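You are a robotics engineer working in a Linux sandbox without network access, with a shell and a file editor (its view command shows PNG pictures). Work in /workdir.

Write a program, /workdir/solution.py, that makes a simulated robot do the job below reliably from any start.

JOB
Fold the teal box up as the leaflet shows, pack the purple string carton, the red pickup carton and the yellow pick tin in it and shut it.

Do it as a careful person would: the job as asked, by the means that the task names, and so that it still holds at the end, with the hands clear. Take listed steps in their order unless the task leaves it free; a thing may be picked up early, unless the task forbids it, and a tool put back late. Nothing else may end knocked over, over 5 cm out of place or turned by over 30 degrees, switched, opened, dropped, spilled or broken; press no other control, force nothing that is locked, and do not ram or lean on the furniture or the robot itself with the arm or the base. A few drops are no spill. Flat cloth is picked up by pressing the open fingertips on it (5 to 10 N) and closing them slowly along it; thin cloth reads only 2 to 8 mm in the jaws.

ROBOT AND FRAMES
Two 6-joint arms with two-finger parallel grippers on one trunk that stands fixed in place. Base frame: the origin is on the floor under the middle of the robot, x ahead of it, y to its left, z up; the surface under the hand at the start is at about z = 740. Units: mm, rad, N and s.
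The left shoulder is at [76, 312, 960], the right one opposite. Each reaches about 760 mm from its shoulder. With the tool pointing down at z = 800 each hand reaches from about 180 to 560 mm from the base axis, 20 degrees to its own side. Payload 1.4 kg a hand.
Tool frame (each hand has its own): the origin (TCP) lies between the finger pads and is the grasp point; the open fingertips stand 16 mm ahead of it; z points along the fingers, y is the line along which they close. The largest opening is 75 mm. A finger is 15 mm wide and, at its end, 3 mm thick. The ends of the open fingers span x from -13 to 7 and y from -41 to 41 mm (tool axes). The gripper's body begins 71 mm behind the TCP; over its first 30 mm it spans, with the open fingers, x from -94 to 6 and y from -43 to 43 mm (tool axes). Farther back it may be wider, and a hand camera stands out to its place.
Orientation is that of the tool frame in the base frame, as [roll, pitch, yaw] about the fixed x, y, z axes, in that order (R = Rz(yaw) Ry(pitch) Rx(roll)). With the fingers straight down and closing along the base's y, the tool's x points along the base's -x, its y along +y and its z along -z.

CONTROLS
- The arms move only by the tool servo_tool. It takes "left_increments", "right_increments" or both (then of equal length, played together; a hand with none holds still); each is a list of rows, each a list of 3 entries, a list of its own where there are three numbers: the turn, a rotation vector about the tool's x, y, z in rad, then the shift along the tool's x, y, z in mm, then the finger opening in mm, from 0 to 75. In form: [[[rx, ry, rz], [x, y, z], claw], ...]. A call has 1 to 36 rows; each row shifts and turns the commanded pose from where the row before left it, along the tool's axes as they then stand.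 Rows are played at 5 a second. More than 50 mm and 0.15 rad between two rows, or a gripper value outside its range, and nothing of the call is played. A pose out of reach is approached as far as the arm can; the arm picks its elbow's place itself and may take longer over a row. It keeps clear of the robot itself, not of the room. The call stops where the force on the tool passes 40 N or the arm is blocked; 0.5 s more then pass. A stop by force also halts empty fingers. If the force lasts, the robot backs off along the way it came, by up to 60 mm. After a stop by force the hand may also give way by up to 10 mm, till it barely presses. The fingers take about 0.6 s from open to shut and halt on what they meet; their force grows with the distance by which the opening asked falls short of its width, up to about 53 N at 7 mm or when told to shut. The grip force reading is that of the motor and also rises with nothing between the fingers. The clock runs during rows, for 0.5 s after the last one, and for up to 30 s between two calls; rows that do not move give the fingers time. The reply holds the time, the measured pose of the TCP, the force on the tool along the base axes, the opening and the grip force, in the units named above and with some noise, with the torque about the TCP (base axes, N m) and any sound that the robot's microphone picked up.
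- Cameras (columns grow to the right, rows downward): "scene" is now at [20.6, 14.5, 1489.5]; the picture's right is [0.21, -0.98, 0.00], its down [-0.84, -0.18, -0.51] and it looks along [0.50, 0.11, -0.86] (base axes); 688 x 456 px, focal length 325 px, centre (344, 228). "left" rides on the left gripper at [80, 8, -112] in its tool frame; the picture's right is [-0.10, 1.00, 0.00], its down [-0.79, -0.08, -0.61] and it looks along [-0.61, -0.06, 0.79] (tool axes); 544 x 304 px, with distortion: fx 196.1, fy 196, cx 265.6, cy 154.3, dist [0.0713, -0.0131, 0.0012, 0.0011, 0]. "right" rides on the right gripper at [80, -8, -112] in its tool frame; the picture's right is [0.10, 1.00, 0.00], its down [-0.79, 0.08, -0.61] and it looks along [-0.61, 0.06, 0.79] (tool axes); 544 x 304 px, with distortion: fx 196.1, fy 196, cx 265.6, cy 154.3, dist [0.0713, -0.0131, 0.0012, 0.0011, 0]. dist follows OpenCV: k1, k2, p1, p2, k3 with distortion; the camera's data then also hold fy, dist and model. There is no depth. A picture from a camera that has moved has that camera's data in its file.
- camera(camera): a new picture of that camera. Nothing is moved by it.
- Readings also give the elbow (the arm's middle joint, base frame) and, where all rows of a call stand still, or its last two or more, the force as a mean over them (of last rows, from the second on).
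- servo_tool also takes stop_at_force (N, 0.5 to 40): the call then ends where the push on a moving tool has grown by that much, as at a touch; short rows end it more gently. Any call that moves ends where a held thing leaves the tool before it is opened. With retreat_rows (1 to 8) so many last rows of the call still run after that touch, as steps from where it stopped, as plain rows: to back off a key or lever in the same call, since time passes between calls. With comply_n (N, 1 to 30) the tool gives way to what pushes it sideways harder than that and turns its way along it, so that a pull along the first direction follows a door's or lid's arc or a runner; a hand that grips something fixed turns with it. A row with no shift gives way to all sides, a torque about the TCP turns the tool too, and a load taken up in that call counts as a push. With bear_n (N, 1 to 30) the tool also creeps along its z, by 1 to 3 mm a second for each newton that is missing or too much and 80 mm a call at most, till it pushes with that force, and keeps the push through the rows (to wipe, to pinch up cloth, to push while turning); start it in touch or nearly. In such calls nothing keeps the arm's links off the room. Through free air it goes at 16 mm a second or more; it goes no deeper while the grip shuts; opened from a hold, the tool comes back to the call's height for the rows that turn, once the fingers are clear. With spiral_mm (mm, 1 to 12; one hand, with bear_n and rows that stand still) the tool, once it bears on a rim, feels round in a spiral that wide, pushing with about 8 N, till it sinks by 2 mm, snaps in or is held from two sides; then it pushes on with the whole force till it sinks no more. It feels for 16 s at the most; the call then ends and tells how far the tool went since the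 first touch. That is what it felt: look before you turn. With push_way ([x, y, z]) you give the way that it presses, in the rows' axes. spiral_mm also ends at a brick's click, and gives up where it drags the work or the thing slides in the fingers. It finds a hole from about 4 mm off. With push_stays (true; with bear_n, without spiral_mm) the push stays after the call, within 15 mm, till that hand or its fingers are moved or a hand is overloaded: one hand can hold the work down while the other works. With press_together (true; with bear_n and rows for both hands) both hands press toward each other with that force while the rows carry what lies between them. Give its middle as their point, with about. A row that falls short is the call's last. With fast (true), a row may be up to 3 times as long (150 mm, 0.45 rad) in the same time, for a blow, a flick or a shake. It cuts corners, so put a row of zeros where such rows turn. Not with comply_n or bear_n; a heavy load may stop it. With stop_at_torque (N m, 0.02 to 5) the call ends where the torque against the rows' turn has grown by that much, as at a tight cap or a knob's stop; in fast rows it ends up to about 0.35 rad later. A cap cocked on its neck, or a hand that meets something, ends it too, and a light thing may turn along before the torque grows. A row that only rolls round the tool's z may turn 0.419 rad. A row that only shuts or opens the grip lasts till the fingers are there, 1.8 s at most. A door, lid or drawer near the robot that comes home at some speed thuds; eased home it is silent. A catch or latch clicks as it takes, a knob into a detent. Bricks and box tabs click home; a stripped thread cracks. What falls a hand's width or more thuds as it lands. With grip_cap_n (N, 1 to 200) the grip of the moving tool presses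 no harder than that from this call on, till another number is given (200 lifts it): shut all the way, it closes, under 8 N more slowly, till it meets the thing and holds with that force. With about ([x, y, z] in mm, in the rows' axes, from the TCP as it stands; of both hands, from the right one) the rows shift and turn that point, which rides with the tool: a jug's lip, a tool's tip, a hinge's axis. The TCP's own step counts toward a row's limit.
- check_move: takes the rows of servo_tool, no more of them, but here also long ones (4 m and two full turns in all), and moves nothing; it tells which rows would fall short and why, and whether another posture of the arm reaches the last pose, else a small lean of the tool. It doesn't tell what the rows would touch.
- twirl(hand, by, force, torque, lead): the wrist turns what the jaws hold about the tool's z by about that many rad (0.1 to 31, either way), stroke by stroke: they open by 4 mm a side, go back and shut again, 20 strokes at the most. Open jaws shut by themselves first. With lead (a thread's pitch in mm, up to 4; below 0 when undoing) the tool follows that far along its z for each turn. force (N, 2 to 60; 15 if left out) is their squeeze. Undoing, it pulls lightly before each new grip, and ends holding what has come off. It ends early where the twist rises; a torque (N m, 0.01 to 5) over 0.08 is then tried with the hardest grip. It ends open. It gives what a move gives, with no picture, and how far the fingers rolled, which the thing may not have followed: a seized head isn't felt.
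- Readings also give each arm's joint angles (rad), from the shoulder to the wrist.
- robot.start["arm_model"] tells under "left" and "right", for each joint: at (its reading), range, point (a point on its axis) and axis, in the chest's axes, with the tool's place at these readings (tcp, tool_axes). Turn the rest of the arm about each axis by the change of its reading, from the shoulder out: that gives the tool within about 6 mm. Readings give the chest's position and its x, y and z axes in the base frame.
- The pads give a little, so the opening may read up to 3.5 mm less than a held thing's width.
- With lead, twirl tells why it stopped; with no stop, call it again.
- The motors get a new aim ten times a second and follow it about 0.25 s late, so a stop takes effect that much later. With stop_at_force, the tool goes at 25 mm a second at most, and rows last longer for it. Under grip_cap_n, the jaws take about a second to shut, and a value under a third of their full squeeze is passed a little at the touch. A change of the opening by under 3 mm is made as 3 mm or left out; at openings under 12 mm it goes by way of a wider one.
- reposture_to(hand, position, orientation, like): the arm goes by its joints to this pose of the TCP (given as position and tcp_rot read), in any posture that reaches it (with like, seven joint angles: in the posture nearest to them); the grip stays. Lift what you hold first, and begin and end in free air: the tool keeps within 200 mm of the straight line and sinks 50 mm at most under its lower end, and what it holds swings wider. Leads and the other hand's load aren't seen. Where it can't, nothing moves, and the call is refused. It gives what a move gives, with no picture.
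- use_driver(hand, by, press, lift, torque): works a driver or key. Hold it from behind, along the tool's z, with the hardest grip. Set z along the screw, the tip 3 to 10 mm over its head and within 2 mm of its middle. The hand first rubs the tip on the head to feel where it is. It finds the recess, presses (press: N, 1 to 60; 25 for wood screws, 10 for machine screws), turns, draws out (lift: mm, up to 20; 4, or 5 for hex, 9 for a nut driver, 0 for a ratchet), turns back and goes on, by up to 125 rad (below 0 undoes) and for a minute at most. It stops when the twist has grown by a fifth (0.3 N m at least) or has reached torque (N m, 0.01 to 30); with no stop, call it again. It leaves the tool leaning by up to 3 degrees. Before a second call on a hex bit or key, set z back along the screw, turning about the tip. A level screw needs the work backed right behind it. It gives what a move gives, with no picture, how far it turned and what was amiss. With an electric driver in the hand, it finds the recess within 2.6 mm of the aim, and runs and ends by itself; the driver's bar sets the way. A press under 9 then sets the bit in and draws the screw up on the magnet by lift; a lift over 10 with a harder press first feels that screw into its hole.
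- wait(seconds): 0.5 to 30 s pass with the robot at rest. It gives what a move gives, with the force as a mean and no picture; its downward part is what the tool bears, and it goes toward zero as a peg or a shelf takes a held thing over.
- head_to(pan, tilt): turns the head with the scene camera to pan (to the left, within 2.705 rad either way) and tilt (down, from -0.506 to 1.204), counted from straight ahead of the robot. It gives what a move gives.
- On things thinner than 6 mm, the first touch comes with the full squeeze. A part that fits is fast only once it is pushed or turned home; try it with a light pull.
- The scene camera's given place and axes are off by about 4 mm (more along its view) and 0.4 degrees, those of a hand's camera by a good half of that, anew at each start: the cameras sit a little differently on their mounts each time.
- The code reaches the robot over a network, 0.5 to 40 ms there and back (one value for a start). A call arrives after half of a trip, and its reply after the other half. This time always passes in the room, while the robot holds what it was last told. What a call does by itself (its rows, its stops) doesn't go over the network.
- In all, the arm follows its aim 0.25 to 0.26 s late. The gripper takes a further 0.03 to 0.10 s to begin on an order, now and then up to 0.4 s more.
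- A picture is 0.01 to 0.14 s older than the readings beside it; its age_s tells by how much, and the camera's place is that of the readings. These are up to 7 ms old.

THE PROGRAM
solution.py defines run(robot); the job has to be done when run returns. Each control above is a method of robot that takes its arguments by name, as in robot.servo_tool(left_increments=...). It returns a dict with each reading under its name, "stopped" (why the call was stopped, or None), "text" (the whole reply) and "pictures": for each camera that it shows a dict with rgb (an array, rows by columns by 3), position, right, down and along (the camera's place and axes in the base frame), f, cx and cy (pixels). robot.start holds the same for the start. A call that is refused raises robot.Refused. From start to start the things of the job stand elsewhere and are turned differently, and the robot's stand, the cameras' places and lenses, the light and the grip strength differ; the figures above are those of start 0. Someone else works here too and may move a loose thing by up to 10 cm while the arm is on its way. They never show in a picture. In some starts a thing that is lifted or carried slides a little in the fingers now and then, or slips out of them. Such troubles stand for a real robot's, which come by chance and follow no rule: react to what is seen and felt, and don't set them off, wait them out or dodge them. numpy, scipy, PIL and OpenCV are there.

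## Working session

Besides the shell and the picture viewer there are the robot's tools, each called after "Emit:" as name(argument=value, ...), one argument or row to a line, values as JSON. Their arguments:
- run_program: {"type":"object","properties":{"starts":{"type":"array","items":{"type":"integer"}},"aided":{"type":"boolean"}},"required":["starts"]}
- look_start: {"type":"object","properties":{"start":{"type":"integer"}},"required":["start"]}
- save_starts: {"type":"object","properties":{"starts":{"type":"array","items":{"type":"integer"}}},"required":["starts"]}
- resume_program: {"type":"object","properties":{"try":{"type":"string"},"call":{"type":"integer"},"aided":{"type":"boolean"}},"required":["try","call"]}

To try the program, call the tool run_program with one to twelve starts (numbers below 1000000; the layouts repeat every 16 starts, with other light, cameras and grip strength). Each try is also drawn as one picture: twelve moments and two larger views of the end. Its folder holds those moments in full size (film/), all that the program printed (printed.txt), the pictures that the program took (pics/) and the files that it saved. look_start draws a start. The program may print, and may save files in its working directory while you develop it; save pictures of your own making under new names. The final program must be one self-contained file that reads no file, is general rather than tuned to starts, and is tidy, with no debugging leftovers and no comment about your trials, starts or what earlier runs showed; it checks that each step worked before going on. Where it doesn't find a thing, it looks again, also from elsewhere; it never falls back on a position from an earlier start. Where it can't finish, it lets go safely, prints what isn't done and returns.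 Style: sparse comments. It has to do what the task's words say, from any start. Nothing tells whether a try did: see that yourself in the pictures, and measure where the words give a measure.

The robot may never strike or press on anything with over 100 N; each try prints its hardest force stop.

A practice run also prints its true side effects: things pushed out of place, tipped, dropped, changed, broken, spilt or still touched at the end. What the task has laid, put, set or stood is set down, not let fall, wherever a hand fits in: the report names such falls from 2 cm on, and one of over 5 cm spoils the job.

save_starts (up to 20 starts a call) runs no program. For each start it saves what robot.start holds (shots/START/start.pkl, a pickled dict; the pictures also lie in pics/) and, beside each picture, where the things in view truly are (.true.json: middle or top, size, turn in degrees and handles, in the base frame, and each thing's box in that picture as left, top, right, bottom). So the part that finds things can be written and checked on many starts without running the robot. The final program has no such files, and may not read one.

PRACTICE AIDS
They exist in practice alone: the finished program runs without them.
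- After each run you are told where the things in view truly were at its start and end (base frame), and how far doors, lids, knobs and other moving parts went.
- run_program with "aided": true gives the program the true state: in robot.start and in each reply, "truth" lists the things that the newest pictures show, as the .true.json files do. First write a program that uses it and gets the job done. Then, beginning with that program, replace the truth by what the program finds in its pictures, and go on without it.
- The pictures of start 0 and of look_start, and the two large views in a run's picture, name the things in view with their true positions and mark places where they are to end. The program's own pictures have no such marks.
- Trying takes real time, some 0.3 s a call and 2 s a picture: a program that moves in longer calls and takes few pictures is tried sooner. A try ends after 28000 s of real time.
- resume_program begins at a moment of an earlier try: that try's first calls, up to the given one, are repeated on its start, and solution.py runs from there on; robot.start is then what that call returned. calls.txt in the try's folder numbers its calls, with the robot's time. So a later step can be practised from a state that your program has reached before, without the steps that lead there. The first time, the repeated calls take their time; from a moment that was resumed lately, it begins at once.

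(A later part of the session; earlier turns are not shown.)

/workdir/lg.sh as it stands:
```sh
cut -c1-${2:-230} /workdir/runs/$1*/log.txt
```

```bash
cd /workdir; sed -n '/^RESUME/,$p' runs/019_start1/solution.py; for e in 8 10 15 16; do echo "## e$e"; cat dev/e$e.py; done
```

```text
RESUME = '014_start1'
def main(b, robot):
    setframe(b); L, R = b.L, b.R; o, B = FR; xe = 294
    H = Rz(20) @ DOWN
    Q = tool(direction(-90, 50), V(0, 0, -1)); f = 1
    log(Q, margin(L, *at(10, 178, 3, Q, 75, f)), margin(L, *at(10, 178, 3, Q @ Rz(180), 75, f * -1)))
    b.go((R, [at(-146, -30, 100, H, 0), at(-146, -30, 15, H, 0)]), (L, [at(10, 225, 150, Q, 75, f)]), rest=2, quiet=True)
    b.go((R, [at(-146, -30, -9, H, 0)]), rest=2, step=2); b.shot('left', 'tipped')
    b.go((L, [at(10, 235, 60, Q, 75, f), at(10, 212, 25, Q, 75, f), at(10, 178, 2, Q, 75, f)]), rest=2, step=8, quiet=True)
    b.go((R, [at(-146, -30, 15, H, 0)]), rest=0, step=3, quiet=True)
    b.go((R, [at(-146, -100, 150, H, 0)]), rest=0, quiet=True); b.shot('left', 'down')
    b.go((L, [at(10, 178 - 25 * t, 2, Q, 75 * (1 - t), f) for t in np.linspace(.1, 1, 10)]), rest=4); b.shot('left', 'pinched'); b.shot('scene')
    box = true_box(b.truth); log(box.o, box.angles['inner'], 'tip in inner', box.frame('inner')[1].T @ (L.pose[0] + TIP * L.pose[1][:, 2] - box.frame('inner')[0]))
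    # turn the blank square to the table's edge, pull it out and roll it over the edge
    p0, Q0 = L.goal; rel = box.B.T @ (p0 - box.o), box.B.T @ Q0
    def held(xc, psi, lift=0):
        o = V(xe, box.o[1], TABLE) + Ry(-psi) @ V(xc - xe, 0, 0); B = Ry(-psi)
        return o + B @ rel[0] + V(0, 0, lift), B @ rel[1], 0
    b.go((R, V(330, -420, 980), Rz(60) @ DOWN, 75), (L, [held(box.o[0], 0, 10), held(370, 0, 10)]), step=10, rest=1); b.shot('scene', 'pulled')
    b.go((L, [held(370, psi, 3) for psi in (10, 20, 30, 40)]), step=10, rest=2); b.shot('scene', 'rolled'); b.shot('left')
    box = true_box(b.truth); log(box.o, np.degrees(unrot(box.B)))
## e8
RESUME = '019_start1'
def main(b, robot):
    setframe(b); L, R = b.L, b.R; xe = 294
    box = now(b); hold = carried(L, box)
    def rolled(psi, xc, phi=None):
        return box.but({'far': 0 if phi is None else phi - psi}, V(xe, box.o[1], TABLE) + Ry(-psi) @ V(xc - xe, 0, 0), Ry(-psi))
    b.go((L, [hold(rolled(38, 350), 2)]), rest=2, step=10); box = now(b); hold = carried(L, box); psi0 = np.degrees(np.arcsin(box.B[2, 0])); log(box.o, np.degrees(unrot(box.B)))
    cam = V(0, -1, 0); lean = 30; h = -25
    edge = box.point('far', 155, h)
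    def near(phi, gap, d, w):
        Q = grip(box.but({'far': phi - psi0}), 'far', 0, h, lean, camera=cam)[1]; f = -np.sign(Q[:, 1] @ box.B[:, 2])
        return tip(edge + Q[:, 1] * f * gap + Q[:, 2] * d, Q, w, f)
    for phi in range(66, 95, 2):
        over = [near(phi + 25, -60, -40, 75), near(phi + 22, 10, -15, 75), near(phi + 8, 10, 10, 75), near(phi, 8, 42, 75)]
        shut = [near(phi, 2, 42, w) for w in (65, 55, 45, 35, 25, 15, 5, 0)]
        if worst(R, dense([(*R.goal, 75)] + over + shut)) > .06: break
    else: raise Unfinished('no grip')
    log('phi', phi)
    b.go((R, over), rest=1); b.shot('right', 'over')
    b.go((R, shut), rest=4)
    m = now(b, 'scene', 'pinched'); log(where(R, m, 'far')); r = where(R, m, 'far')[0][0] - 101.5
    if not 3 < R.width < 7: raise Unfinished('missed')
    S = [rolled(psi0 * (1 - t), 350 + 30 * t, phi + (90 - phi) * t) for t in np.linspace(.1, 1, 10)]
    P = [grip(m, 'far', r, h, lean, camera=cam) for m in S]; log('margin', worst(R, P))
    b.go((L, [hold(m) for m in S]), (R, P), rest=2); m = now(b, 'scene', 'down'); log(where(R, m, 'far'))
    def pose(a, w=0, dz=0):
        p, Q, w = grip(m.but({'far': a}), 'far', r, h, lean, w, cam); return p + V(0, 0, dz), Q, w
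    for top in (90, 100, 110, 120):
        b.go((R, [pose(a, 0, -4) for a in np.linspace(top - 20, top, 5)]), rest=3); log(where(R, now(b, 'right', 'at %d' % top), 'far'))
        b.go((R, [pose(top - 8), pose(top - 16), pose(top - 16, 40)]), rest=3, quiet=True); m = now(b, 'right', 'released')
        if top < 120: b.go((R, [pose(top - 16, 0)]), rest=4, quiet=True)
    robot.wait(seconds=20); b.shot('right', 'later')
## e10
RESUME = '021_start1'
def main(b, robot):
    setframe(b); L, R = b.L, b.R; cam = V(0, -1, 0)
    def pose(panel, a, w=0, dz=0, r=20, h=-20, lean=15):
        p, Q, w = grip(m.but({panel: a}), panel, r, h, lean, w, cam); return p + V(0, 0, dz), Q, w
    m = now(b, 'right')
    b.go((R, [pose('far', 85, 0)]), rest=3, quiet=True)
    b.go((R, [pose('far', a, 0, -6) for a in np.linspace(80, 137, 8)]), rest=5, quiet=True)
    b.go((R, [pose('far', a) for a in np.linspace(137, 85, 6)] + [pose('far', 85, 60), pose('far', 85, 60, r=100)]), rest=1, quiet=True)
    box = now(b, 'right', 'far done'); hold = carried(L, box)
    def rolled(psi, xc, **ang):
        return box.but(ang, V(xc + 142, box.o[1], TABLE) + Ry(psi) @ V(-142, 0, 0), Ry(psi))
    park = V(330, box.o[1] - 120, 960), Rz(90) @ DOWN, 75
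    b.go((R, [park]), (L, [hold(rolled(0, 420), 8), hold(rolled(15, 425), 5)]), rest=2, step=12); box = now(b, 'scene', 'rolled'); hold = carried(L, box)
    psi0 = -np.degrees(np.arcsin(box.B[2, 0])); log(box.o, np.degrees(unrot(box.B))); lean = 25; h = -20
    for phi in range(40, 80, 3):
        over, shut = pinch(box, 'near', phi - psi0, 17, h, lean, cam)
        if worst(R, dense([(*R.goal, 75)] + over + shut)) > .08: break
    else: raise Unfinished('no grip')
    log('phi', phi)
    b.go((R, over[:1]), rest=2); b.shot('right', 'before')
    b.go((R, over), rest=1); b.shot('right', 'over')
    b.go((R, shut), rest=4)
    m = now(b, 'scene', 'pinched'); log(where(R, m, 'near')); r = -where(R, m, 'near')[0][0] - 101.5
    if not 1.5 < R.width < 7: raise Unfinished('missed')
    S = [rolled(psi0 * (1 - t), 425 - 20 * t, near=phi + (90 - phi) * t - psi0 * (1 - t)) for t in np.linspace(.1, 1, 10)]
    P = [grip(m, 'near', r, h, lean, camera=cam) for m in S]; log('margin', worst(R, P))
    b.go((L, [hold(m) for m in S]), (R, P), rest=2); m = now(b, 'scene', 'down'); log(where(R, m, 'near')); m = S[-1]
    b.go((R, [pose('near', a, 0, -6, r, h, lean) for a in np.linspace(90, 137, 8)]), rest=5); b.shot('right', 'over')
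    b.go((R, [pose('near', a, 0, 0, r, h, lean) for a in np.linspace(137, 85, 6)] + [pose('near', 85, 60, 0, r, h, lean), pose('near', 85, 60, 0, 100, h, lean)]), rest=1, quiet=True)
    b.shot('right', 'near done'); b.shot('scene'); b.shot('left')
## e15
RESUME = '025_start1'
def main(b, robot):
    setframe(b); L, R = b.L, b.R; cam = V(0, -1, 0)
    def slide(x, y, dz=-8):
        box = now(b); hold = carried(L, box); m = box.but(o=V(x, y, TABLE), B=np.eye(3))
        b.go((L, [hold(box, 8), hold(m, 8), hold(m, dz)]), rest=1, step=12, quiet=True)
    b.go((R, V(330, -330, 930), DOWN, 0), quiet=True)
    for side, xc, lean, waits in (('far', 385, 15, (0, 10, 30)), ('near', 360, 35, (30, 30))):
        slide(xc, -165, 0)
        m = now(b); setframe(b)
        def pose(a, w=0, dz=0, r=14):
            p, Q, w = grip(m.but({side: a}), side, r, -20, lean, w, cam); return p + V(0, 0, dz), Q, w
        a0 = max(m.angles[side], 80)
        b.go((R, [pose(a0, 50, r=110)]), quiet=True)
        for wait in waits:
            b.go((R, [pose(a0, 50)]), quiet=True); b.go((R, [pose(a0, 0)]), rest=3, quiet=True)
            P = [pose(a, 0, -6) for a in np.linspace(a0, 154, 14)]; P = [p for p in P if margin(R, *p) > .03]; log(len(P))
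            b.go((R, P), rest=2); now(b, 'right', 'top')
            if wait: robot.wait(seconds=wait)
            b.go((R, [pose(a) for a in np.linspace(145, 90, 6)] + [pose(90, 50)]), rest=2, quiet=True); m = now(b, 'right', 'released %d' % wait); a0 = 85
        b.go((R, [pose(90, 50, r=120)]), quiet=True)
    b.go((R, V(330, -330, 930), DOWN, 0), quiet=True); b.shot('scene')
## e16
RESUME = '042_start1'
def main(b, robot):
    setframe(b); L, R = b.L, b.R; cam = V(0, -1, 0)
    for side, end in (('far', 1), ('far', -1), ('near', -1)):
        box = now(b); name = side + (' front ear' if end > 0 else ' back ear'); box.angles[name] = -16
        best = None
        for lean in (0, 10, 20, -10):
          for rho in (40, 34):
            for flip in (1, -1):
                P = ear_turn(box, side, end, upright=87, top=150, rho=rho, lean=lean, flip=flip); via = [(V(350, box.o[1] - 30, 880), DOWN, 50)]
                mg = worst(R, dense([(*R.goal, 75)] + via + P[0] + P[1] + P[2])); ok = mg > .02 and b.ok(R, via + P[0] + P[1] + P[2]); log(name, lean, rho, flip, round(mg, 2), ok)
                if ok and best is None: best = P
        if best is None: raise Unfinished('no way')
        P = best
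        b.go((R, via + P[0][:2]), rest=1, step=45, turn=.145, quiet=True)
        b.go((R, P[0][2:]), rest=3)
        b.go((R, P[1]), rest=12, turn=.145); b.shot('right', 'over')
        b.go((R, P[2]), rest=0, turn=.145, quiet=True); b.shot('right', 'left')
    b.go((R, V(330, -330, 930), DOWN, 0), quiet=True); b.shot('scene')
```

```bash
cd /workdir; for e in 19 20 23 25 26; do echo "## e$e"; cat dev/e$e.py; done
```

```text
## e19
RESUME = '045_start1'
def main(b, robot):
    setframe(b); L, R = b.L, b.R
    box = now(b); setframe(b)
    def wall(fw, rest):
        top = np.interp(rest, (50, 100, 180), (48, 78, 88)); return box.but({'front': fw, 'top': top, 'inner': rest - top})
    H = Rx(15) @ DOWN
    def hand(el, lean=None): return box.B @ Rx(el - 90) @ Ry(-(np.interp(el, (45, 88), (0, 21)) if lean is None else lean)) @ DOWN
    def tell(tag): log('     fingers', tipof(L, -1), tipof(L, 1), 'el %.1f' % elev(L), L.width); b.shot('left', tag)
    b.go((R, [at(20, -40, 110, H), at(20, -40, 10, H)]), rest=0, quiet=True); b.go((R, [at(20, -40, -22, H)]), rest=1, step=6)
    p, Q = L.pose
    def deep(el, w, Y, z, Fy=0, Fz=0): return pushing(L, tip(box.point('base', 0, Y, z), hand(el), w, 1), box.B @ V(0, -Fy, -Fz), 1)
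    def under(fw, r, el, w, F=0, Fz=0, gap=0):
        o, B = wall(fw, 50).frame('front'); return pushing(L, tip(o + B @ V(0, 91.5 + r, -gap), hand(el), w, 1), B[:, 2] * F - V(0, 0, Fz), 1)
    b.go((L, [(p, Q, 0), (p + V(0, 0, 3), Q, 17), deep(35, 17, 165, 22), deep(35, 17, 137, 8, 1.5, 0)]), rest=1, step=10, quiet=True)
    b.go((L, [deep(35, 0, 138, 8, 1, 1)]), rest=3, quiet=True)
    b.go((L, [deep(el, 0, Y, 3, 0, 9) for el, Y in ((40, 141), (55, 145), (70, 145), (88, 145))]), rest=2, quiet=True); tell('bent'); robot.wait(seconds=6)
    b.go((L, [under(fw, 56, 88, 0, F) for fw, F in ((3, 0), (15, 3), (30, 5), (45, 6), (62, 6))]), rest=2, quiet=True); tell('lifted')
    b.go((L, [under(35, 56, 84, 0), under(35, 57, 82, 30, gap=8), deep(60, 75, 160, 20), deep(36, 75, 165, 9), deep(33, 75, 134, 10)]), rest=1, quiet=True); tell('under')
    def fwof(): t = tipof(L, 1); return np.degrees(np.arctan2(t[2] - 1.6, t[1] - 91.5) + 1.6 / 43), np.hypot(t[2] - 1.6, t[1] - 91.5)
    b.go((R, [pushing(R, at(22, -40, 3, H), box.B @ V(0, 3, -15))]), rest=1)
    for C in ((25, 35, 45, 55, 65), (72, 80, 88), (90,)):
        b.go((L, [under(fw, 44, 33, 75, np.interp(fw, (25, 60, 88, 90), (0, 5.5, 8.5, 10))) for fw in C]), rest=1); tell('fw%d %s' % (C[-1], V(*fwof())))
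    def vee(a, Fy, Fz, z, fw=90, d=28, lift=0):
        m = wall(fw, a); lo = m.point('front', 0, 90 + z, 0); up = m.point('inner', 0, 151.4 + d, -lift); y = box.B.T @ (lo - up)
        el = np.clip(np.degrees(np.arctan2(y[1], -y[2])), 33, 88)
        return pushing(L, tip(lo, hand(el), np.linalg.norm(y), 1), box.B @ V(0, -Fy, -Fz)), el
    for a, Fy, Fz, z, lift in ((55, 10, 0, 45, 6), (75, 9, 4, 41, 0), (95, 8, 8, 35, 0), (115, 7, 10, 30, 0), (130, 6, 10, 28, 0), (145, 5, 10, 27, 0), (160, 4, 9, 26, 0), (170, 3, 8, 26, 0)):
        P, el = vee(a, Fy, Fz, z, lift=lift); log('plan', a, 'el %.1f w %.1f' % (el, P[2]), round(margin(L, *P), 2))
        b.go((L, [P]), rest=2, step=12); tell('a%d' % a)
    p, Q, w = P
    b.go((L, [(p + V(0, 0, 1), Q, 0)]), rest=4); tell('shut')
    b.go((L, [(p + V(0, 0, 15), Q, 14)]), rest=2); tell('loose')
    b.go((L, [(p + V(0, 0, 16), Q, 0)]), rest=3); tell('shut')
    b.go((L, [(p + V(0, 0, 30), Q, 18)]), rest=2); tell('loose')
## e20
RESUME = '057_start1'
def main(b, robot):
    setframe(b); L, R = b.L, b.R
    box = now(b); setframe(b)
    def hand(el): return box.B @ Rx(el - 90) @ Ry(-21) @ DOWN
    def tell(tag): log('     fingers', tipof(L, -1), tipof(L, 1), 'el %.1f' % elev(L), L.width); b.shot('left', tag)
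    def P(z, w, Fz, el=86, Fy=0): return pushing(L, tip(box.point('base', -5, 90.5, z), hand(el), w, 1), box.B @ V(0, -Fy, -Fz))
    for z, w, Fz in ((22, 22, 6), (14, 26, 7), (7, 30, 7)):
        b.go((L, [P(z, w, Fz)]), rest=2, step=12); tell('z%d' % z)
    p, Q, w = P(7, 30, 0)
    b.go((L, [(p, Q, 30)]), rest=1); tell('relaxed')
    for w in (22, 14, 0):
        p, Q, _ = P(8, max(w, 9), 0)
        b.go((L, [(p, Q, w)]), rest=3); tell('shut%d' % w)
    b.go((L, [(*P(9, 9, -3, el=76)[:2], 0)]), rest=3); tell('roll')
    b.go((L, [(*P(8, 9, 0, el=86)[:2], 0)]), rest=3); tell('back')
    b.go((L, [P(9, 16, 0)]), rest=3); tell('loose')
## e23
RESUME = '058_start1'
def main(b, robot):
    setframe(b); L, R = b.L, b.R
    p, Q = L.pose
    b.go((L, [(p + V(0, 0, 2), Q, 34), (p + V(0, 0, 70), Q, 34)]), (R, [(*R.pose, 0), (R.pose[0] + V(0, 0, 100), R.pose[1], 0)]), rest=1, quiet=True)
    b.go((R, [PARK['right']]), quiet=True)
    box = now(b); setframe(b)
    for X in (-45, 10):
        P = wall_grip(box, X, z=57, w=0); P = tip(box.point('base', X, 86.5, 57), P[1], 0)
        b.go((L, [(P[0] + V(0, 0, 14), P[1], 0)]), rest=2); b.go((L, [(P[0] + V(0, 0, -3), P[1], 0)]), rest=1)
        for F in (10, 18):
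            b.go((L, [pushing(L, P, V(0, 0, -F))]), rest=3, step=10); b.shot('left', 'press%d' % F)
        b.go((L, [(P[0] + V(0, 0, 14), P[1], 0)]), rest=2); b.shot('left', 'off')
    box = now(b); setframe(b)
    b.go((L, [wall_grip(box, -25, w=45, up=50), wall_grip(box, -25, z=18, w=45), wall_grip(box, -25, z=17)]), rest=4); b.shot('left')
    path = slide(box, 420, -175, -5); m = path[-1]
    s, arc = raise_path(m, 48, (25, 45))
    b.go((L, [wall_grip(x, -25, z=17) for x in path] + [wall_grip(tilted(m, a), -25, z=17) for a in (7, 14, 20)]), rest=1); b.shot('scene', 'tilted')
    b.go((R, [(s[0][0] + V(0, -20, 80), s[0][1], 0)] + s), rest=1); b.shot('scene', 'under')
    b.go((R, arc[:2]), (L, [wall_grip(tilted(m, 8), -25, z=17), wall_grip(m, -25, z=17, up=-8)]), rest=1); b.shot('scene', 'lifted')
    b.go((R, arc[2:6]), rest=1); b.shot('scene', 'up')
    b.go((R, arc[6:]), rest=1); b.shot('scene', 'over'); robot.wait(seconds=6)
    p, Q, w = arc[3]
    b.go((R, arc[6:2:-1] + [(p - 70 * Q[:, 2], Q, 0), (V(300, -520, 980), Q, 0)]), rest=1); b.shot('scene', 'rest')
    path = slide(m, 430, -135, -55); m = path[-1]
    b.go((L, [wall_grip(x, -25, z=17, up=0) for x in path] + [wall_grip(m, -25, z=17, up=-8)]), rest=2); b.shot('scene', 'turned')
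## e25
RESUME = '061_start1'
def main(b, robot):
    setframe(b); L, R = b.L, b.R
    b.go((L, swing(L, up(L, 50), PARK["left"])), quiet=True)
    box = now(b); setframe(b)
    b.go((R, swing(R, eased(R, wall_grip(box, 10, w=45, up=130))) + [wall_grip(box, 10, w=45), wall_grip(box, 10, z=21)]), rest=4)
    path = slide(box, 440, -160, -15); m = path[-1]
    P = [wall_grip(pitched(m, a), 10, up=-8) for a in (10, 20, 35, 50, 65, 76, 84)]
    b.go((R, [wall_grip(x, 10, up=-1) for x in path] + P), rest=2); robot.wait(seconds=2)
    b.go((R, P[::-1][1:] + [wall_grip(m, 10, up=0)]), rest=1)
    b.go((R, [wall_grip(m, 10, w=40), eased(R, wall_grip(m, 10, w=40, up=130))]), rest=0, quiet=True)
    b.go((R, swing(R, RSIDE)), quiet=True)
    box = now(b, tag='pitched'); setframe(b)
    b.go((L, swing(L, eased(L, wall_grip(box, -25, w=45, up=100))) + [eased(L, wall_grip(box, -25, w=45, up=50)), wall_grip(box, -25, z=18, w=45), wall_grip(box, -25, z=17)]), rest=4)
    s, arc = raise_path(box, 60)
    b.go((L, [wall_grip(box, -25, z=17, up=-6)]), quiet=True)
    b.go((R, swing(R, s[0]) + s[1:]), rest=1); b.shot('scene', 'under')
    b.go((R, arc[:5]), rest=1); b.shot('right', 'up'); robot.wait(seconds=2)
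    b.go((R, arc[5:]), rest=1); b.shot('right', 'over'); robot.wait(seconds=6)
    p, Q, w = arc[1]
    b.go((R, arc[6:0:-1] + [(p - 110 * Q[:, 2], Q, 0)]), rest=1); b.shot('scene', 'rest')
    b.go((R, swing(R, RSIDE)), quiet=True)
    path = slide(box, 430, -135, -55); m = path[-1]
    b.go((L, [wall_grip(x, -25, z=17, up=0) for x in path] + [wall_grip(m, -25, z=17, up=-6)]), rest=2); b.shot('scene', 'turned'); setframe(b)
    b.shot('left')
    do_wing(b, robot, 'far wing')
    do_wing(b, robot, 'near wing')
## e26
RESUME = '064_start1'
def main(b, robot):
    setframe(b); L, R = b.L, b.R
    box = now(b); setframe(b)
    s, arc = raise_path(box, 62, 35)
    b.go((L, [wall_grip(box, -25, z=17, up=-6)]), quiet=True)
    b.go((R, route(b, R, s[0], box) + s[1:]), rest=1); b.shot('scene', 'under')
    b.go((R, arc[:5]), rest=1); b.shot('right', 'up'); robot.wait(seconds=2)
    b.go((R, arc[5:]), rest=1); b.shot('right', 'over'); robot.wait(seconds=6)
    p, Q, w = arc[1]
    b.go((R, arc[6:0:-1] + [(p - 110 * Q[:, 2], Q, 0)]), rest=1); b.shot('scene', 'rest')
    b.go((R, route(b, R, RSIDE, true_box(b.truth))), quiet=True)
    path = slide(box, 430, -135, -55); m = path[-1]
    b.go((L, [wall_grip(x, -25, z=17, up=0) for x in path] + [wall_grip(m, -25, z=17, up=-6)]), rest=2); b.shot('scene', 'turned'); setframe(b)
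    b.shot('left')
    do_wing(b, robot, 'far wing')
    do_wing(b, robot, 'near wing')
```

```bash
cd /workdir; for r in 019 021 025 057 058; do echo "## $r"; sh lg.sh $r 210 | sed -E 's/(lbe|rbe|llw|rlw)=[-0-9.]+\?? //g; s/ rot \[[^]]*\]//' | head -60; done
```

```text
## 019
[[-1.  -0.   0. ]
 [-0.   0.8 -0.6]
 [ 0.  -0.6 -0.8]] 0.9088876340458325 -0.4377763979916969
70 right tip [-144.2  -29.    -1.6] err [1.8 1.  7.4] F [ 0.1 -0.4  7.3] w 0.0  
   [0 left tipped] bw=-0.8 rs=-4.4 box [415.0, -125.0, 786.0] -177.0 tilt 20
   [1 left down] bw=2.3 fw=3.5 iw=1.1 l=1.2 rs=-1.4 wt=1.4 box [422.0, -125.0, 749.0] -177.0 tilt 4
83 left tip [ 14.1 145.   17.7] err [ 1.9 -7.2 15.3] F [-0.9  0.9  4.8] w 4.7  
   [2 left pinched] iw=25.4 wt=14.2 box [423.0, -153.0, 742.0] -178.0 tilt 0
   [3 scene ] iw=25.4 wt=14.2 box [423.0, -153.0, 742.0] -178.0 tilt 0
[ 423. -153.  740.] 25.4 tip in inner [ 11.5 177.6  -1.3]
90 right tip [-102.3 -263.2  224.2] err [-0.1  0.4  0.2] F [-1.   0.  -1.3] w 74.7  
90 left tip [-30.  175.7  20.7] err [ 7.  -6.1  8.5] F [ 2.6 -0.2  0.1] w 4.3  
   [4 scene pulled] fw=1.9 iw=27.3 wt=11.9 box [384.0, -150.0, 742.0] -178.0 tilt 0
92 left tip [-22.3 173.2  64. ] err [-2.5 -5.2  4.4] F [0.8 0.2 0.5] w 4.3  
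   [5 scene rolled] iw=32.4 wt=12.3 box [369.0, -149.0, 790.0] -174.0 tilt 35
   [6 left ] iw=32.4 wt=12.3 box [369.0, -149.0, 790.0] -174.0 tilt 35
[ 373.6 -147.4  780.4] [  0.3 -22.    5.4]
## 021
   [0 scene ] iw=32.4 wt=12.3 box [369.0, -149.0, 790.0] -174.0 tilt 35
94 left tip [-18.8 175.6  55.7] err [-5.2 -3.4 -0. ] F [ 1.1 -0.5 -1.5] w 4.0  
   [1 scene ] fw=3.1 iw=30.1 wt=10.1 box [323.0, -146.0, 762.0] 173.0 tilt 40
[ 324.4 -146.4  760.3] [  2.  -40.   -5.4]
phi 66
98 right tip [79.  -6.8 98.7] err [ 1.  -1.1 -0.5] F [-2.5 -0.7 -0.4] w 74.7  
   [2 right over] fw=3.3 iw=29.9 wt=10.0 box [323.0, -146.0, 761.0] 173.0 tilt 40
101 right tip [90.4 -5.1 94.2] err [-16.1  -1.7   7.1] F [-4.9 -0.9  0.9] w 5.3  
   [3 scene pinched] fw=5.0 iw=29.4 ls=18.3 wt=9.7 box [320.0, -145.0, 758.0] 171.0 tilt 38
(array([121. ,  -2.6,  -0.3]), np.float64(-5.8929632559373))
margin 0.11124637321421327
104 left tip [ 44.9 169.4  32.5] err [ -2.1 -14.6  13.2] F [-2.1 -2.3  4. ] w 2.2  
104 right tip [153.8   3.1  23.8] err [-9.6  3.8  2.2] F [1.9 2.2 1.1] w 2.2  
   [4 scene down] bw=2.3 fw=2.1 iw=30.5 lfe=-1.3 ls=86.6 wt=9.9 box [368.0, -156.0, 746.0] 177.0 tilt 2
(array([120.5,  -3.7,  -0.2]), np.float64(-0.10242506442751875))
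106 right tip [102.5 -10.   26.8] err [ 0.6 15.7  6.8] F [2.4 4.6 0.8] w 2.2  
   [5 right at 90] bw=2.2 iw=30.3 lfe=-1.3 ls=89.4 l=1.6 wt=9.6 box [367.0, -160.0, 749.0] 177.0 tilt 4
(array([119.9,  -4.3,  -0.1]), np.float64(0.1286801188860598))
   [6 right released] bw=2.0 fw=2.1 iw=30.8 ls=51.5 wt=10.7 box [370.0, -154.0, 745.0] 177.0 tilt 2
112 right tip [ 98.6 -20.8  25.1] err [0.8 4.8 4.7] F [1.  0.5 1.9] w 1.9  
   [7 right at 100] bw=1.6 fw=2.4 iw=31.3 lfe=-2.8 ls=99.8 wt=11.2 box [370.0, -152.0, 744.0] 177.0 tilt 2
(array([123.8, -22.7,   0.8]), np.float64(-0.27414721161455435))
   [8 right released] bw=1.3 fw=2.0 iw=31.8 ls=61.2 wt=11.5 box [370.0, -151.0, 744.0] 177.0 tilt 1
118 right tip [ 97.9 -20.4  25.8] err [3.1 4.4 7.8] F [0.6 0.3 4. ] w 2.2  
   [9 right at 110] bw=0.8 fw=2.8 iw=32.0 lfe=-3.6 ls=110.5 wt=12.0 box [375.0, -148.0, 743.0] 178.0 tilt 1
(array([126.7, -25.3,   1.3]), np.float64(-0.3325462415133784))
   [10 right released] bw=0.8 fw=2.0 iw=32.8 lfe=-1.4 ls=74.1 wt=12.1 box [374.0, -148.0, 743.0] 178.0 tilt 1
124 right tip [ 95.6 -21.5  22.4] err [3.7 3.2 7. ] F [-0.3 -1.   4.7] w 2.2  
   [11 right at 120] fw=3.4 iw=32.8 lfe=-4.6 ls=121.1 wt=12.0 box [381.0, -144.0, 742.0] 179.0 tilt 0
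(array([126.1, -27.2,   2.2]), np.float64(-0.3296963067800422))
   [12 right released] fw=2.1 iw=33.6 lfe=-2.2 ls=83.4 wt=12.1 box [380.0, -144.0, 742.0] 179.0 tilt 0
   [13 right later] fw=2.1 iw=33.6 lfe=-2.0 ls=82.3 wt=12.1 box [379.0, -144.0, 742.0] 179.0 tilt 0
## 025
   [0 right ] fw=2.1 iw=33.6 lfe=-2.2 ls=83.4 wt=12.1 box [380.0, -144.0, 742.0] 179.0 tilt 0
   [1 right far done] fw=1.8 iw=36.2 lfe=-1.4 ls=74.6 wt=11.0 box [387.0, -138.0, 741.0] 180.0 tilt 0
143 right tip [ -54.5 -118.3  202.9] err [ 2.4  1.8 -1.1] F [0.9 0.  0.8] w 72.5  
143 left tip [ 56.7 163.9  60.9] err [ 1.  -4.1  3.2] F [-3.7  0.5  0.9] w 2.2  
   [2 scene rolled] bw=2.8 fw=2.0 iw=33.9 lfe=-1.4 ls=74.5 wt=10.1 box [418.0, -143.0, 776.0] 178.0 tilt 14
[ 417.2 -143.   774.6] [ 2.5 14.  -2.3]
phi 55
145 right tip [-152.2  -51.6  119.3] err [ 1.3 -0.4  0. ] F [ 0.6 -1.7  3.1] w 72.5  
   [3 right before] bw=2.8 fw=2.0 iw=33.9 lfe=-1.4 ls=74.5 wt=10.0 box [418.0, -143.0, 776.0] 178.0 tilt 14
146 right tip [-116.8  -18.8   65.4] err [-0.1  1.3 -2.9] F [-0.5 -2.   0.6] w 72.5  
   [4 right over] bw=2.8 fw=2.0 iw=33.9 lfe=-1.4 ls=74.5 wt=10.0 box [418.0, -143.0, 776.0] 178.0 tilt 14
154 right tip [-107.5  -20.5   74.1] err [ 1.1 -0.2  0.2] F [-2.6 -0.7  0. ] w 3.1  
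   [5 scene pinched] bw=5.7 fw=2.0 iw=33.3 lfe=-1.3 ls=74.0 l=2.5 rs=38.2 wt=9.8 box [425.0, -140.0, 771.0] 179.0 tilt 14
(array([-128. ,  -20.1,    2.6]), np.float64(-2.759287288963067))
margin 0.21910627152893314
157 left tip [ -3.9 168.8  23.8] err [ 6.  -2.7  3.4] F [ 2.3  0.2 -0.7] w 2.2  
157 right tip [-110.4  -24.1   30.4] err [10.3  1.2  2.7] F [-2.9 -0.3  0.7] w 3.1  
   [6 scene down] fw=2.0 iw=33.7 lfe=-1.3 ls=73.9 rfe=-0.9 rs=85.0 wt=9.6 box [417.0, -140.0, 742.0] -179.0 tilt 0
(array([-130.3,  -20.4,    2.4]), np.float64(-1.7931559456407113))
160 right tip [-84.4 -17.4  21.9] err [9.9 3.9 8.5] F [0.8 0.6 5.5] w 2.8  
   [7 right over] fw=2.0 iw=33.7 lfe=-1.3 ls=73.9 rfe=-2.6 rs=134.0 wt=9.8 box [415.0, -140.0, 741.0] -179.0 tilt 0
   [8 right near done] fw=1.9 iw=33.7 lfe=-1.3 ls=73.9 rfe=-1.2 rs=71.1 wt=9.8 box [414.0, -140.0, 742.0] -179.0 tilt 0
   [9 scene ] fw=1.9 iw=33.7 lfe=-1.3 ls=73.9 rfe=-1.2 rs=71.1 wt=9.8 box [414.0, -140.0, 742.0] -179.0 tilt 0
   [10 left ] fw=1.9 iw=33.7 lfe=-1.3 ls=73.9 rfe=-1.2 rs=71.1 wt=9.8 box [414.0, -140.0, 742.0] -179.0 tilt 0
## 057
   [0 scene ] fw=0.9 iw=33.6 lfe=77.0 ls=86.6 rfe=82.9 rs=87.1 wt=8.9 box [391.0, -233.0, 741.0] 180.0 tilt 0
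432 right tip [ 23.3 -39.9   3.4] err [ 3.4  0.2 25.4] F [-3.2 -1.1 13.7] w 0.0 
     fingers [ -1.9 142.5   3.5] [ -1.9 145.    3.3] el 86.3 2.5
   [1 left bent] lfe=77.0 ls=86.6 rfe=82.8 rs=87.1 wt=87.2 box [391.0, -233.0, 741.0] 180.0 tilt 0
     fingers [ -1.4 116.7  53. ] [ -1.4 118.9  52.9] el 87.1 2.2
   [2 left lifted] fw=57.6 lfe=82.5 ls=81.7 rfe=85.0 rs=85.7 wt=29.3 box [391.0, -232.0, 742.0] -180.0 tilt 0
     fingers [ 1.3 95.3 73.5] [  0.8 136.6  10.9] el 33.4 75.0
   [3 left under] fw=25.6 iw=6.4 lfe=77.1 ls=81.7 rfe=83.0 rs=85.7 wt=49.8 box [390.0, -232.0, 741.0] -180.0 tilt 0
451 right tip [ 23.4 -40.    3.2] err [19.2 -2.2 26.8] F [-0.5 -3.4 14.2] w 0.0 
453 left tip [ 1.3 87.6 74. ] err [  4.6  14.9 -27. ] F [-0.9  3.6 -3.8] w 75.0 
     fingers [  0.3  68.3 105.6] [  0.4 108.9  42.5] el 32.8 75.0
   [4 left fw65 [69.1 44.4]] fw=64.9 iw=6.5 lfe=83.5 ls=79.8 rfe=85.6 rs=84.5 wt=49.7 box [390.0, -232.0, 741.0] -180.0 tilt 0
454 left tip [-0.7 68.  80.6] err [  8.2  16.2 -20.4] F [-3.   6.9  0.1] w 75.0 
     fingers [ -2.1  48.6 112. ] [-1.3 89.4 49.1] el 32.9 75.0
   [5 left fw88 [94.7 47.5]] fw=90.8 iw=6.5 lfe=97.7 ls=80.3 rfe=95.5 rs=84.4 wt=47.6 box [390.0, -232.0, 741.0] -180.0 tilt 0
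455 left tip [-0.6 67.1 80.9] err [ 10.6  19.9 -22.6] F [-2.2  8.8  1.1] w 75.0 
     fingers [ -1.9  47.7 112.3] [-1.3 88.5 49.4] el 32.9 75.0
   [6 left fw90 [95.7 47.9]] fw=91.4 iw=6.5 lfe=98.7 ls=80.4 rfe=103.5 rs=84.2 wt=47.6 box [390.0, -232.0, 741.0] -180.0 tilt 0
plan 55 el 35.1 w 44.2 0.82
457 left tip [-2.3 73.2 67.3] err [  7.9  18.  -19. ] F [ 1.2  5.6 -0.2] w 45.0 
     fingers [-3.1 61.2 85.7] [-3.4 87.2 48.9] el 35.3 45.0
   [7 left a55] fw=91.4 iw=6.5 lfe=98.7 ls=80.4 rfe=103.3 rs=84.2 wt=47.6 box [389.0, -234.0, 741.0] -179.0 tilt 0
plan 75 el 53.4 w 42.7 0.69
458 left tip [-1.5 72.  59.5] err [10.7 16.1  2.7] F [-1.2  8.3  4.8] w 41.9 
     fingers [-4.6 54.3 72.2] [-5.  87.6 46.8] el 52.8 41.9
   [8 left a75] fw=91.6 iw=19.5 lfe=98.8 ls=80.6 rfe=106.4 rs=84.1 wt=46.4 box [389.0, -234.0, 741.0] -179.0 tilt 0
plan 95 el 60.5 w 41.6 0.61
460 left tip [-2.1 71.7 54. ] err [15.2  5.7 29.6] F [-0.8  8.4  8.1] w 41.9 
     fingers [-5.3 52.6 64.6] [-5.4 88.7 43.3] el 59.5 41.9
   [9 left a95] fw=91.5 iw=30.0 lfe=98.8 ls=81.6 rfe=104.1 rs=84.1 wt=49.0 box [389.0, -234.0, 741.0] -179.0 tilt 0
plan 115 el 65.8 w 37.6 0.55
461 left tip [-2.2 72.5 50.4] err [18.1 -1.6 45.8] F [-1.7  9.3 12.1] w 38.1 
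     fingers [-5.5 54.4 58.7] [-5.4 88.6 42.1] el 64.2 38.1
   [10 left a115] fw=91.3 iw=36.9 lfe=98.8 ls=82.6 rfe=102.0 rs=84.1 wt=52.0 box [389.0, -234.0, 741.0] -179.0 tilt 0
plan 130 el 70.7 w 32.6 0.47
462 left tip [-2.4 73.6 48.3] err [17.6 -4.2 49.7] F [-1.3  9.7 13.3] w 34.7 
     fingers [-5.7 56.4 54.5] [-5.7 88.8 42.1] el 69.0 34.7
   [11 left a130] fw=91.1 iw=49.9 lfe=97.7 ls=83.3 rfe=99.3 rs=84.1 wt=49.2 box [389.0, -234.0, 741.0] -179.0 tilt 0
plan 145 el 76.2 w 26.5 0.38
465 left tip [-2.9 76.6 29.2] err [16.3 -6.2 35.6] F [-1.4  8.3  9.6] w 25.7 ['stopped in row 3 (left hand): the held thing left the tool; the comman']
     fingers [-6.3 63.1 32.4] [-6.2 88.  25.9] el 75.3 25.7
   [12 left a145] fw=90.5 iw=55.6 lfe=91.4 ls=89.5 rfe=91.9 rs=89.5 wt=91.6 box [389.0, -236.0, 741.0] -179.0 tilt 0
plan 160 el 80.2 w 19.7 0.31
467 left tip [-2.3 81.4 24.5] err [14.5 -6.5 30.5] F [ 6.1 -5.1  9.5] w 18.3 ['stopped in row 3 (left hand): the held thing left the tool; the comman']
     fingers [-5.8 69.4 26.3] [-5.7 87.3 22.7] el 78.7 18.3
   [13 left a160] fw=88.9 iw=68.2 lfe=89.6 ls=90.0 rfe=89.6 rs=90.1 wt=93.2 box [390.0, -236.0, 741.0] -179.0 tilt 0
plan 170 el 83.5 w 14.9 0.25
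468 left tip [-3.4 82.3 25.4] err [11.5 -8.9 29.8] F [2.5 0.7 6.7] w 18.3 
     fingers [-5.8 70.1 26.8] [-5.8 88.2 24.1] el 81.6 18.3
   [14 left a170] fw=88.9 iw=68.7 lfe=89.6 ls=90.0 rfe=89.6 rs=90.0 wt=92.8 box [390.0, -236.0, 741.0] -179.0 tilt 0
470 left tip [-3.4 82.3 25.1] err [11.5 -8.9 28.5] F [-1.9  6.5  7.4] w 17.7 
     fingers [-5.8 70.5 26.4] [-5.9 88.  23.9] el 81.8 17.7
   [15 left shut] fw=88.9 iw=70.0 lfe=89.6 ls=90.0 rfe=89.6 rs=90.0 wt=91.9 box [390.0, -236.0, 741.0] -179.0 tilt 0
471 left tip [-3.4 82.7 26. ] err [11.4 -8.7 15.4] F [-5.4 11.6  2.1] w 18.0 
     fingers [-5.9 70.7 27.2] [-5.9 88.5 24.7] el 81.8 18.0
   [16 left loose] fw=88.9 iw=71.0 lfe=89.6 ls=90.0 rfe=89.6 rs=90.0 wt=91.2 box [390.0, -236.0, 741.0] -179.0 tilt 0
472 left tip [-3.3 82.8 26.1] err [11.5 -8.6 14.5] F [-4.6 12.   1.5] w 17.4 
     fingers [-5.8 71.2 27.3] [-5.8 88.4 24.8] el 81.9 17.4
   [17 left shut] fw=88.8 iw=72.5 lfe=89.5 ls=90.0 rfe=89.5 rs=90.0 wt=90.2 box [390.0, -236.0, 741.0] -179.0 tilt 0
474 left tip [-5.4 83.3 31.4] err [ 9.3 -8.6  5.8] F [-0.5  4.7  0. ] w 18.3 
## 058
   [0 scene ] fw=88.8 iw=70.5 lfe=89.5 ls=89.9 rfe=89.5 rs=90.0 wt=90.2 box [389.0, -236.0, 741.0] -179.0 tilt 0
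475 left tip [-5.5 81.3 20.9] err [ 10.  -11.8  27. ] F [-0.1  2.1  5.4] w 21.7 
     fingers [-5.5 70.4 21.6] [-5.5 92.1 20.2] el 86.2 21.7
   [1 left z22] fw=88.9 iw=65.0 lfe=89.5 ls=89.9 rfe=89.5 rs=89.9 wt=95.4 box [389.0, -236.0, 741.0] -179.0 tilt 0
476 left tip [-6.6 79.4 10.3] err [ 10.8 -14.5  29.1] F [-2.7  5.3  5.5] w 25.4 
     fingers [-6.6 66.8 11.1] [-6.6 92.1  9.5] el 86.4 25.4
   [2 left z14] fw=88.9 iw=65.2 lfe=89.5 ls=89.9 rfe=89.5 rs=89.9 wt=95.2 box [389.0, -236.0, 741.0] -179.0 tilt 0
478 left tip [-7.3 79.8  4.1] err [ 10.5 -12.6  29.7] F [-1.5  3.3  7.8] w 30.1 
     fingers [-7.2 64.8  5. ] [-7.4 94.9  3.3] el 87.0 30.1
   [3 left z7] fw=88.9 iw=64.7 lfe=89.5 ls=89.9 rfe=89.5 rs=89.9 wt=95.2 box [389.0, -236.0, 741.0] -179.0 tilt 0
479 left tip [-4.3 76.5  7.6] err [ 0.8  0.9 -0.4] F [ 7.6 -9.7 -0.7] w 30.7 
     fingers [-4.2 61.2  8.7] [-4.4 91.8  6.6] el 86.1 30.7
   [4 left relaxed] fw=88.7 iw=63.2 lfe=89.5 ls=89.9 rfe=89.5 rs=89.8 wt=92.5 box [389.0, -236.0, 741.0] -179.0 tilt 0
481 left tip [-4.6 81.6  6.9] err [ 0.3  1.9 -2. ] F [ 2.1 -3.2  1.2] w 20.1 
     fingers [-4.6 71.6  7.5] [-4.7 91.7  6.3] el 86.8 20.1
   [5 left shut22] fw=88.8 iw=85.9 lfe=89.5 ls=89.8 rfe=89.5 rs=89.8 wt=81.1 box [389.0, -236.0, 741.0] -179.0 tilt 0
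483 left tip [-4.4 85.4  7. ] err [ 0.4  1.7 -1.5] F [ 2.1 -4.1 -1.2] w 15.2 ['stopped in row 3 (left hand): the held thing left the tool; the comman']
     fingers [-4.5 77.8  7.5] [-4.4 93.   6.6] el 86.6 15.2
   [6 left shut14] fw=89.6 iw=106.3 lfe=89.6 ls=89.8 rfe=89.6 rs=89.8 wt=69.8 box [389.0, -236.0, 741.0] -179.0 tilt 0
485 left tip [-5.1 90.4  7.4] err [-0.1  4.2 -1.1] F [ 3.5 -7.   0.3] w 9.0 
     fingers [-5.1 85.9  7.6] [-5.  94.9  7.2] el 87.0 9.0
   [7 left shut0] fw=89.8 iw=107.3 lfe=89.6 ls=88.7 rfe=89.6 rs=88.7 wt=73.0 box [389.0, -233.0, 741.0] -178.0 tilt 0
486 left tip [-6.1 99.6  7.9] err [ -8.1  23.2 -18.7] F [  4.3 -11.3   0.2] w 10.8 
     fingers [-7.8 97.1  8.7] [ -7.7 107.8   7.1] el 81.2 10.8
   [8 left roll] bw=-2.4 fw=89.7 iw=107.3 lfe=89.6 ls=88.6 l=-1.1 rfe=89.6 rs=88.7 wt=71.6 box [384.0, -220.0, 746.0] -178.0 tilt 3
488 left tip [-4.6 88.   7. ] err [-5.2 17.2 -2.2] F [-3.9  6.8  1.1] w 8.4 
     fingers [-10.8  99.8   7. ] [-10.8 108.2   6.9] el 89.6 8.4
   [9 left back] fw=90.0 iw=105.4 lfe=89.6 ls=88.6 rfe=89.6 rs=88.7 wt=74.9 box [384.0, -219.0, 741.0] -179.0 tilt 0
489 left tip [-3.9 82.9  8.7] err [-3.2 16.7 -1.6] F [-2.3  5.5  2.5] w 16.7 
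     fingers [-8.6 91.6  8.8] [ -8.6 108.3   8.7] el 89.4 16.7
   [10 left loose] fw=89.7 iw=102.9 lfe=89.6 ls=88.6 rfe=89.6 rs=88.7 wt=76.1 box [384.0, -219.0, 741.0] -179.0 tilt 0
```

```bash
cd /workdir; python3 - <<'E'
import pickle,cv2,numpy as np
ims=[]
for s in range(16):
    st=pickle.load(open(f'shots/{s}/start.pkl','rb')); p=st['pictures']['scene']
    im=cv2.resize(p['rgb'][...,::-1],None,fx=.62,fy=.62,interpolation=cv2.INTER_AREA); cv2.putText(im,str(s),(5,20),0,.7,(0,0,255),2); ims.append(im)
    print(s,np.round(st['head pan, tilt'],2) if 'head pan, tilt' in st else [k for k in st if 'head' in k],p['f'],st['left_position'],st['right_position'],st['chest position'])
cv2.imwrite('pics/t.png',np.vstack([np.hstack(ims[i:i+4]) for i in range(0,16,4)]))
E
```

```text
0 [0.22 1.03] 324.8 [246.9, 480.2, 1014.2] [322.0, -88.2, 950.3] [0.1, 0.1, 960.0]
1 [0.08 1.02] 319.6 [255.9, 475.0, 988.2] [255.4, -94.1, 1004.9] [-0.2, 0.1, 960.2]
2 [-0.07  1.09] 256.6 [312.3, 117.1, 951.3] [287.4, -170.4, 992.7] [-0.2, 0.1, 960.0]
3 [0.09 1.15] 332.0 [266.7, 64.3, 998.3] [306.3, -132.2, 1005.2] [-0.1, -0.1, 960.1]
4 [-0.33  0.97] 264.1 [281.1, 436.0, 1000.9] [342.3, -196.2, 950.3] [-0.0, 0.1, 960.1]
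5 [-0.1   1.05] 325.7 [323.3, 86.8, 950.5] [355.4, -170.2, 950.8] [0.0, -0.1, 960.0]
6 [-0.38  0.97] 339.6 [356.8, 480.9, 951.5] [295.9, -155.7, 1005.4] [0.2, -0.1, 960.0]
7 [0.04 1.04] 350.7 [290.9, 164.2, 1024.2] [312.7, -116.2, 951.1] [-0.1, -0.2, 960.1]
8 [-0.41  1.02] 339.2 [320.7, 97.6, 950.9] [336.0, -207.0, 950.6] [0.1, -0.1, 960.0]
9 [0.3  0.87] 289.7 [336.6, 204.7, 950.6] [327.5, -69.5, 949.8] [0.0, -0.0, 960.1]
10 [-0.04  1.06] 296.4 [321.5, 230.2, 951.1] [320.4, -91.7, 950.5] [-0.1, -0.0, 960.0]
11 [-0.16  1.04] 327.1 [374.8, 451.6, 950.3] [314.2, -238.0, 977.5] [0.0, 0.1, 959.9]
12 [0.37 1.13] 272.9 [330.2, 217.6, 950.9] [314.5, -113.3, 950.7] [-0.0, -0.1, 960.0]
13 [0.18 1.04] 341.5 [282.6, 179.1, 1026.7] [310.6, -125.1, 984.6] [0.2, 0.2, 959.8]
14 [-0.08  1.07] 331.1 [360.8, 161.5, 952.4] [307.8, -128.9, 984.6] [-0.0, -0.1, 960.0]
15 [-0.13  1.07] 315.6 [349.6, 182.9, 951.0] [317.1, -100.1, 950.1] [0.0, 0.0, 960.0]
```

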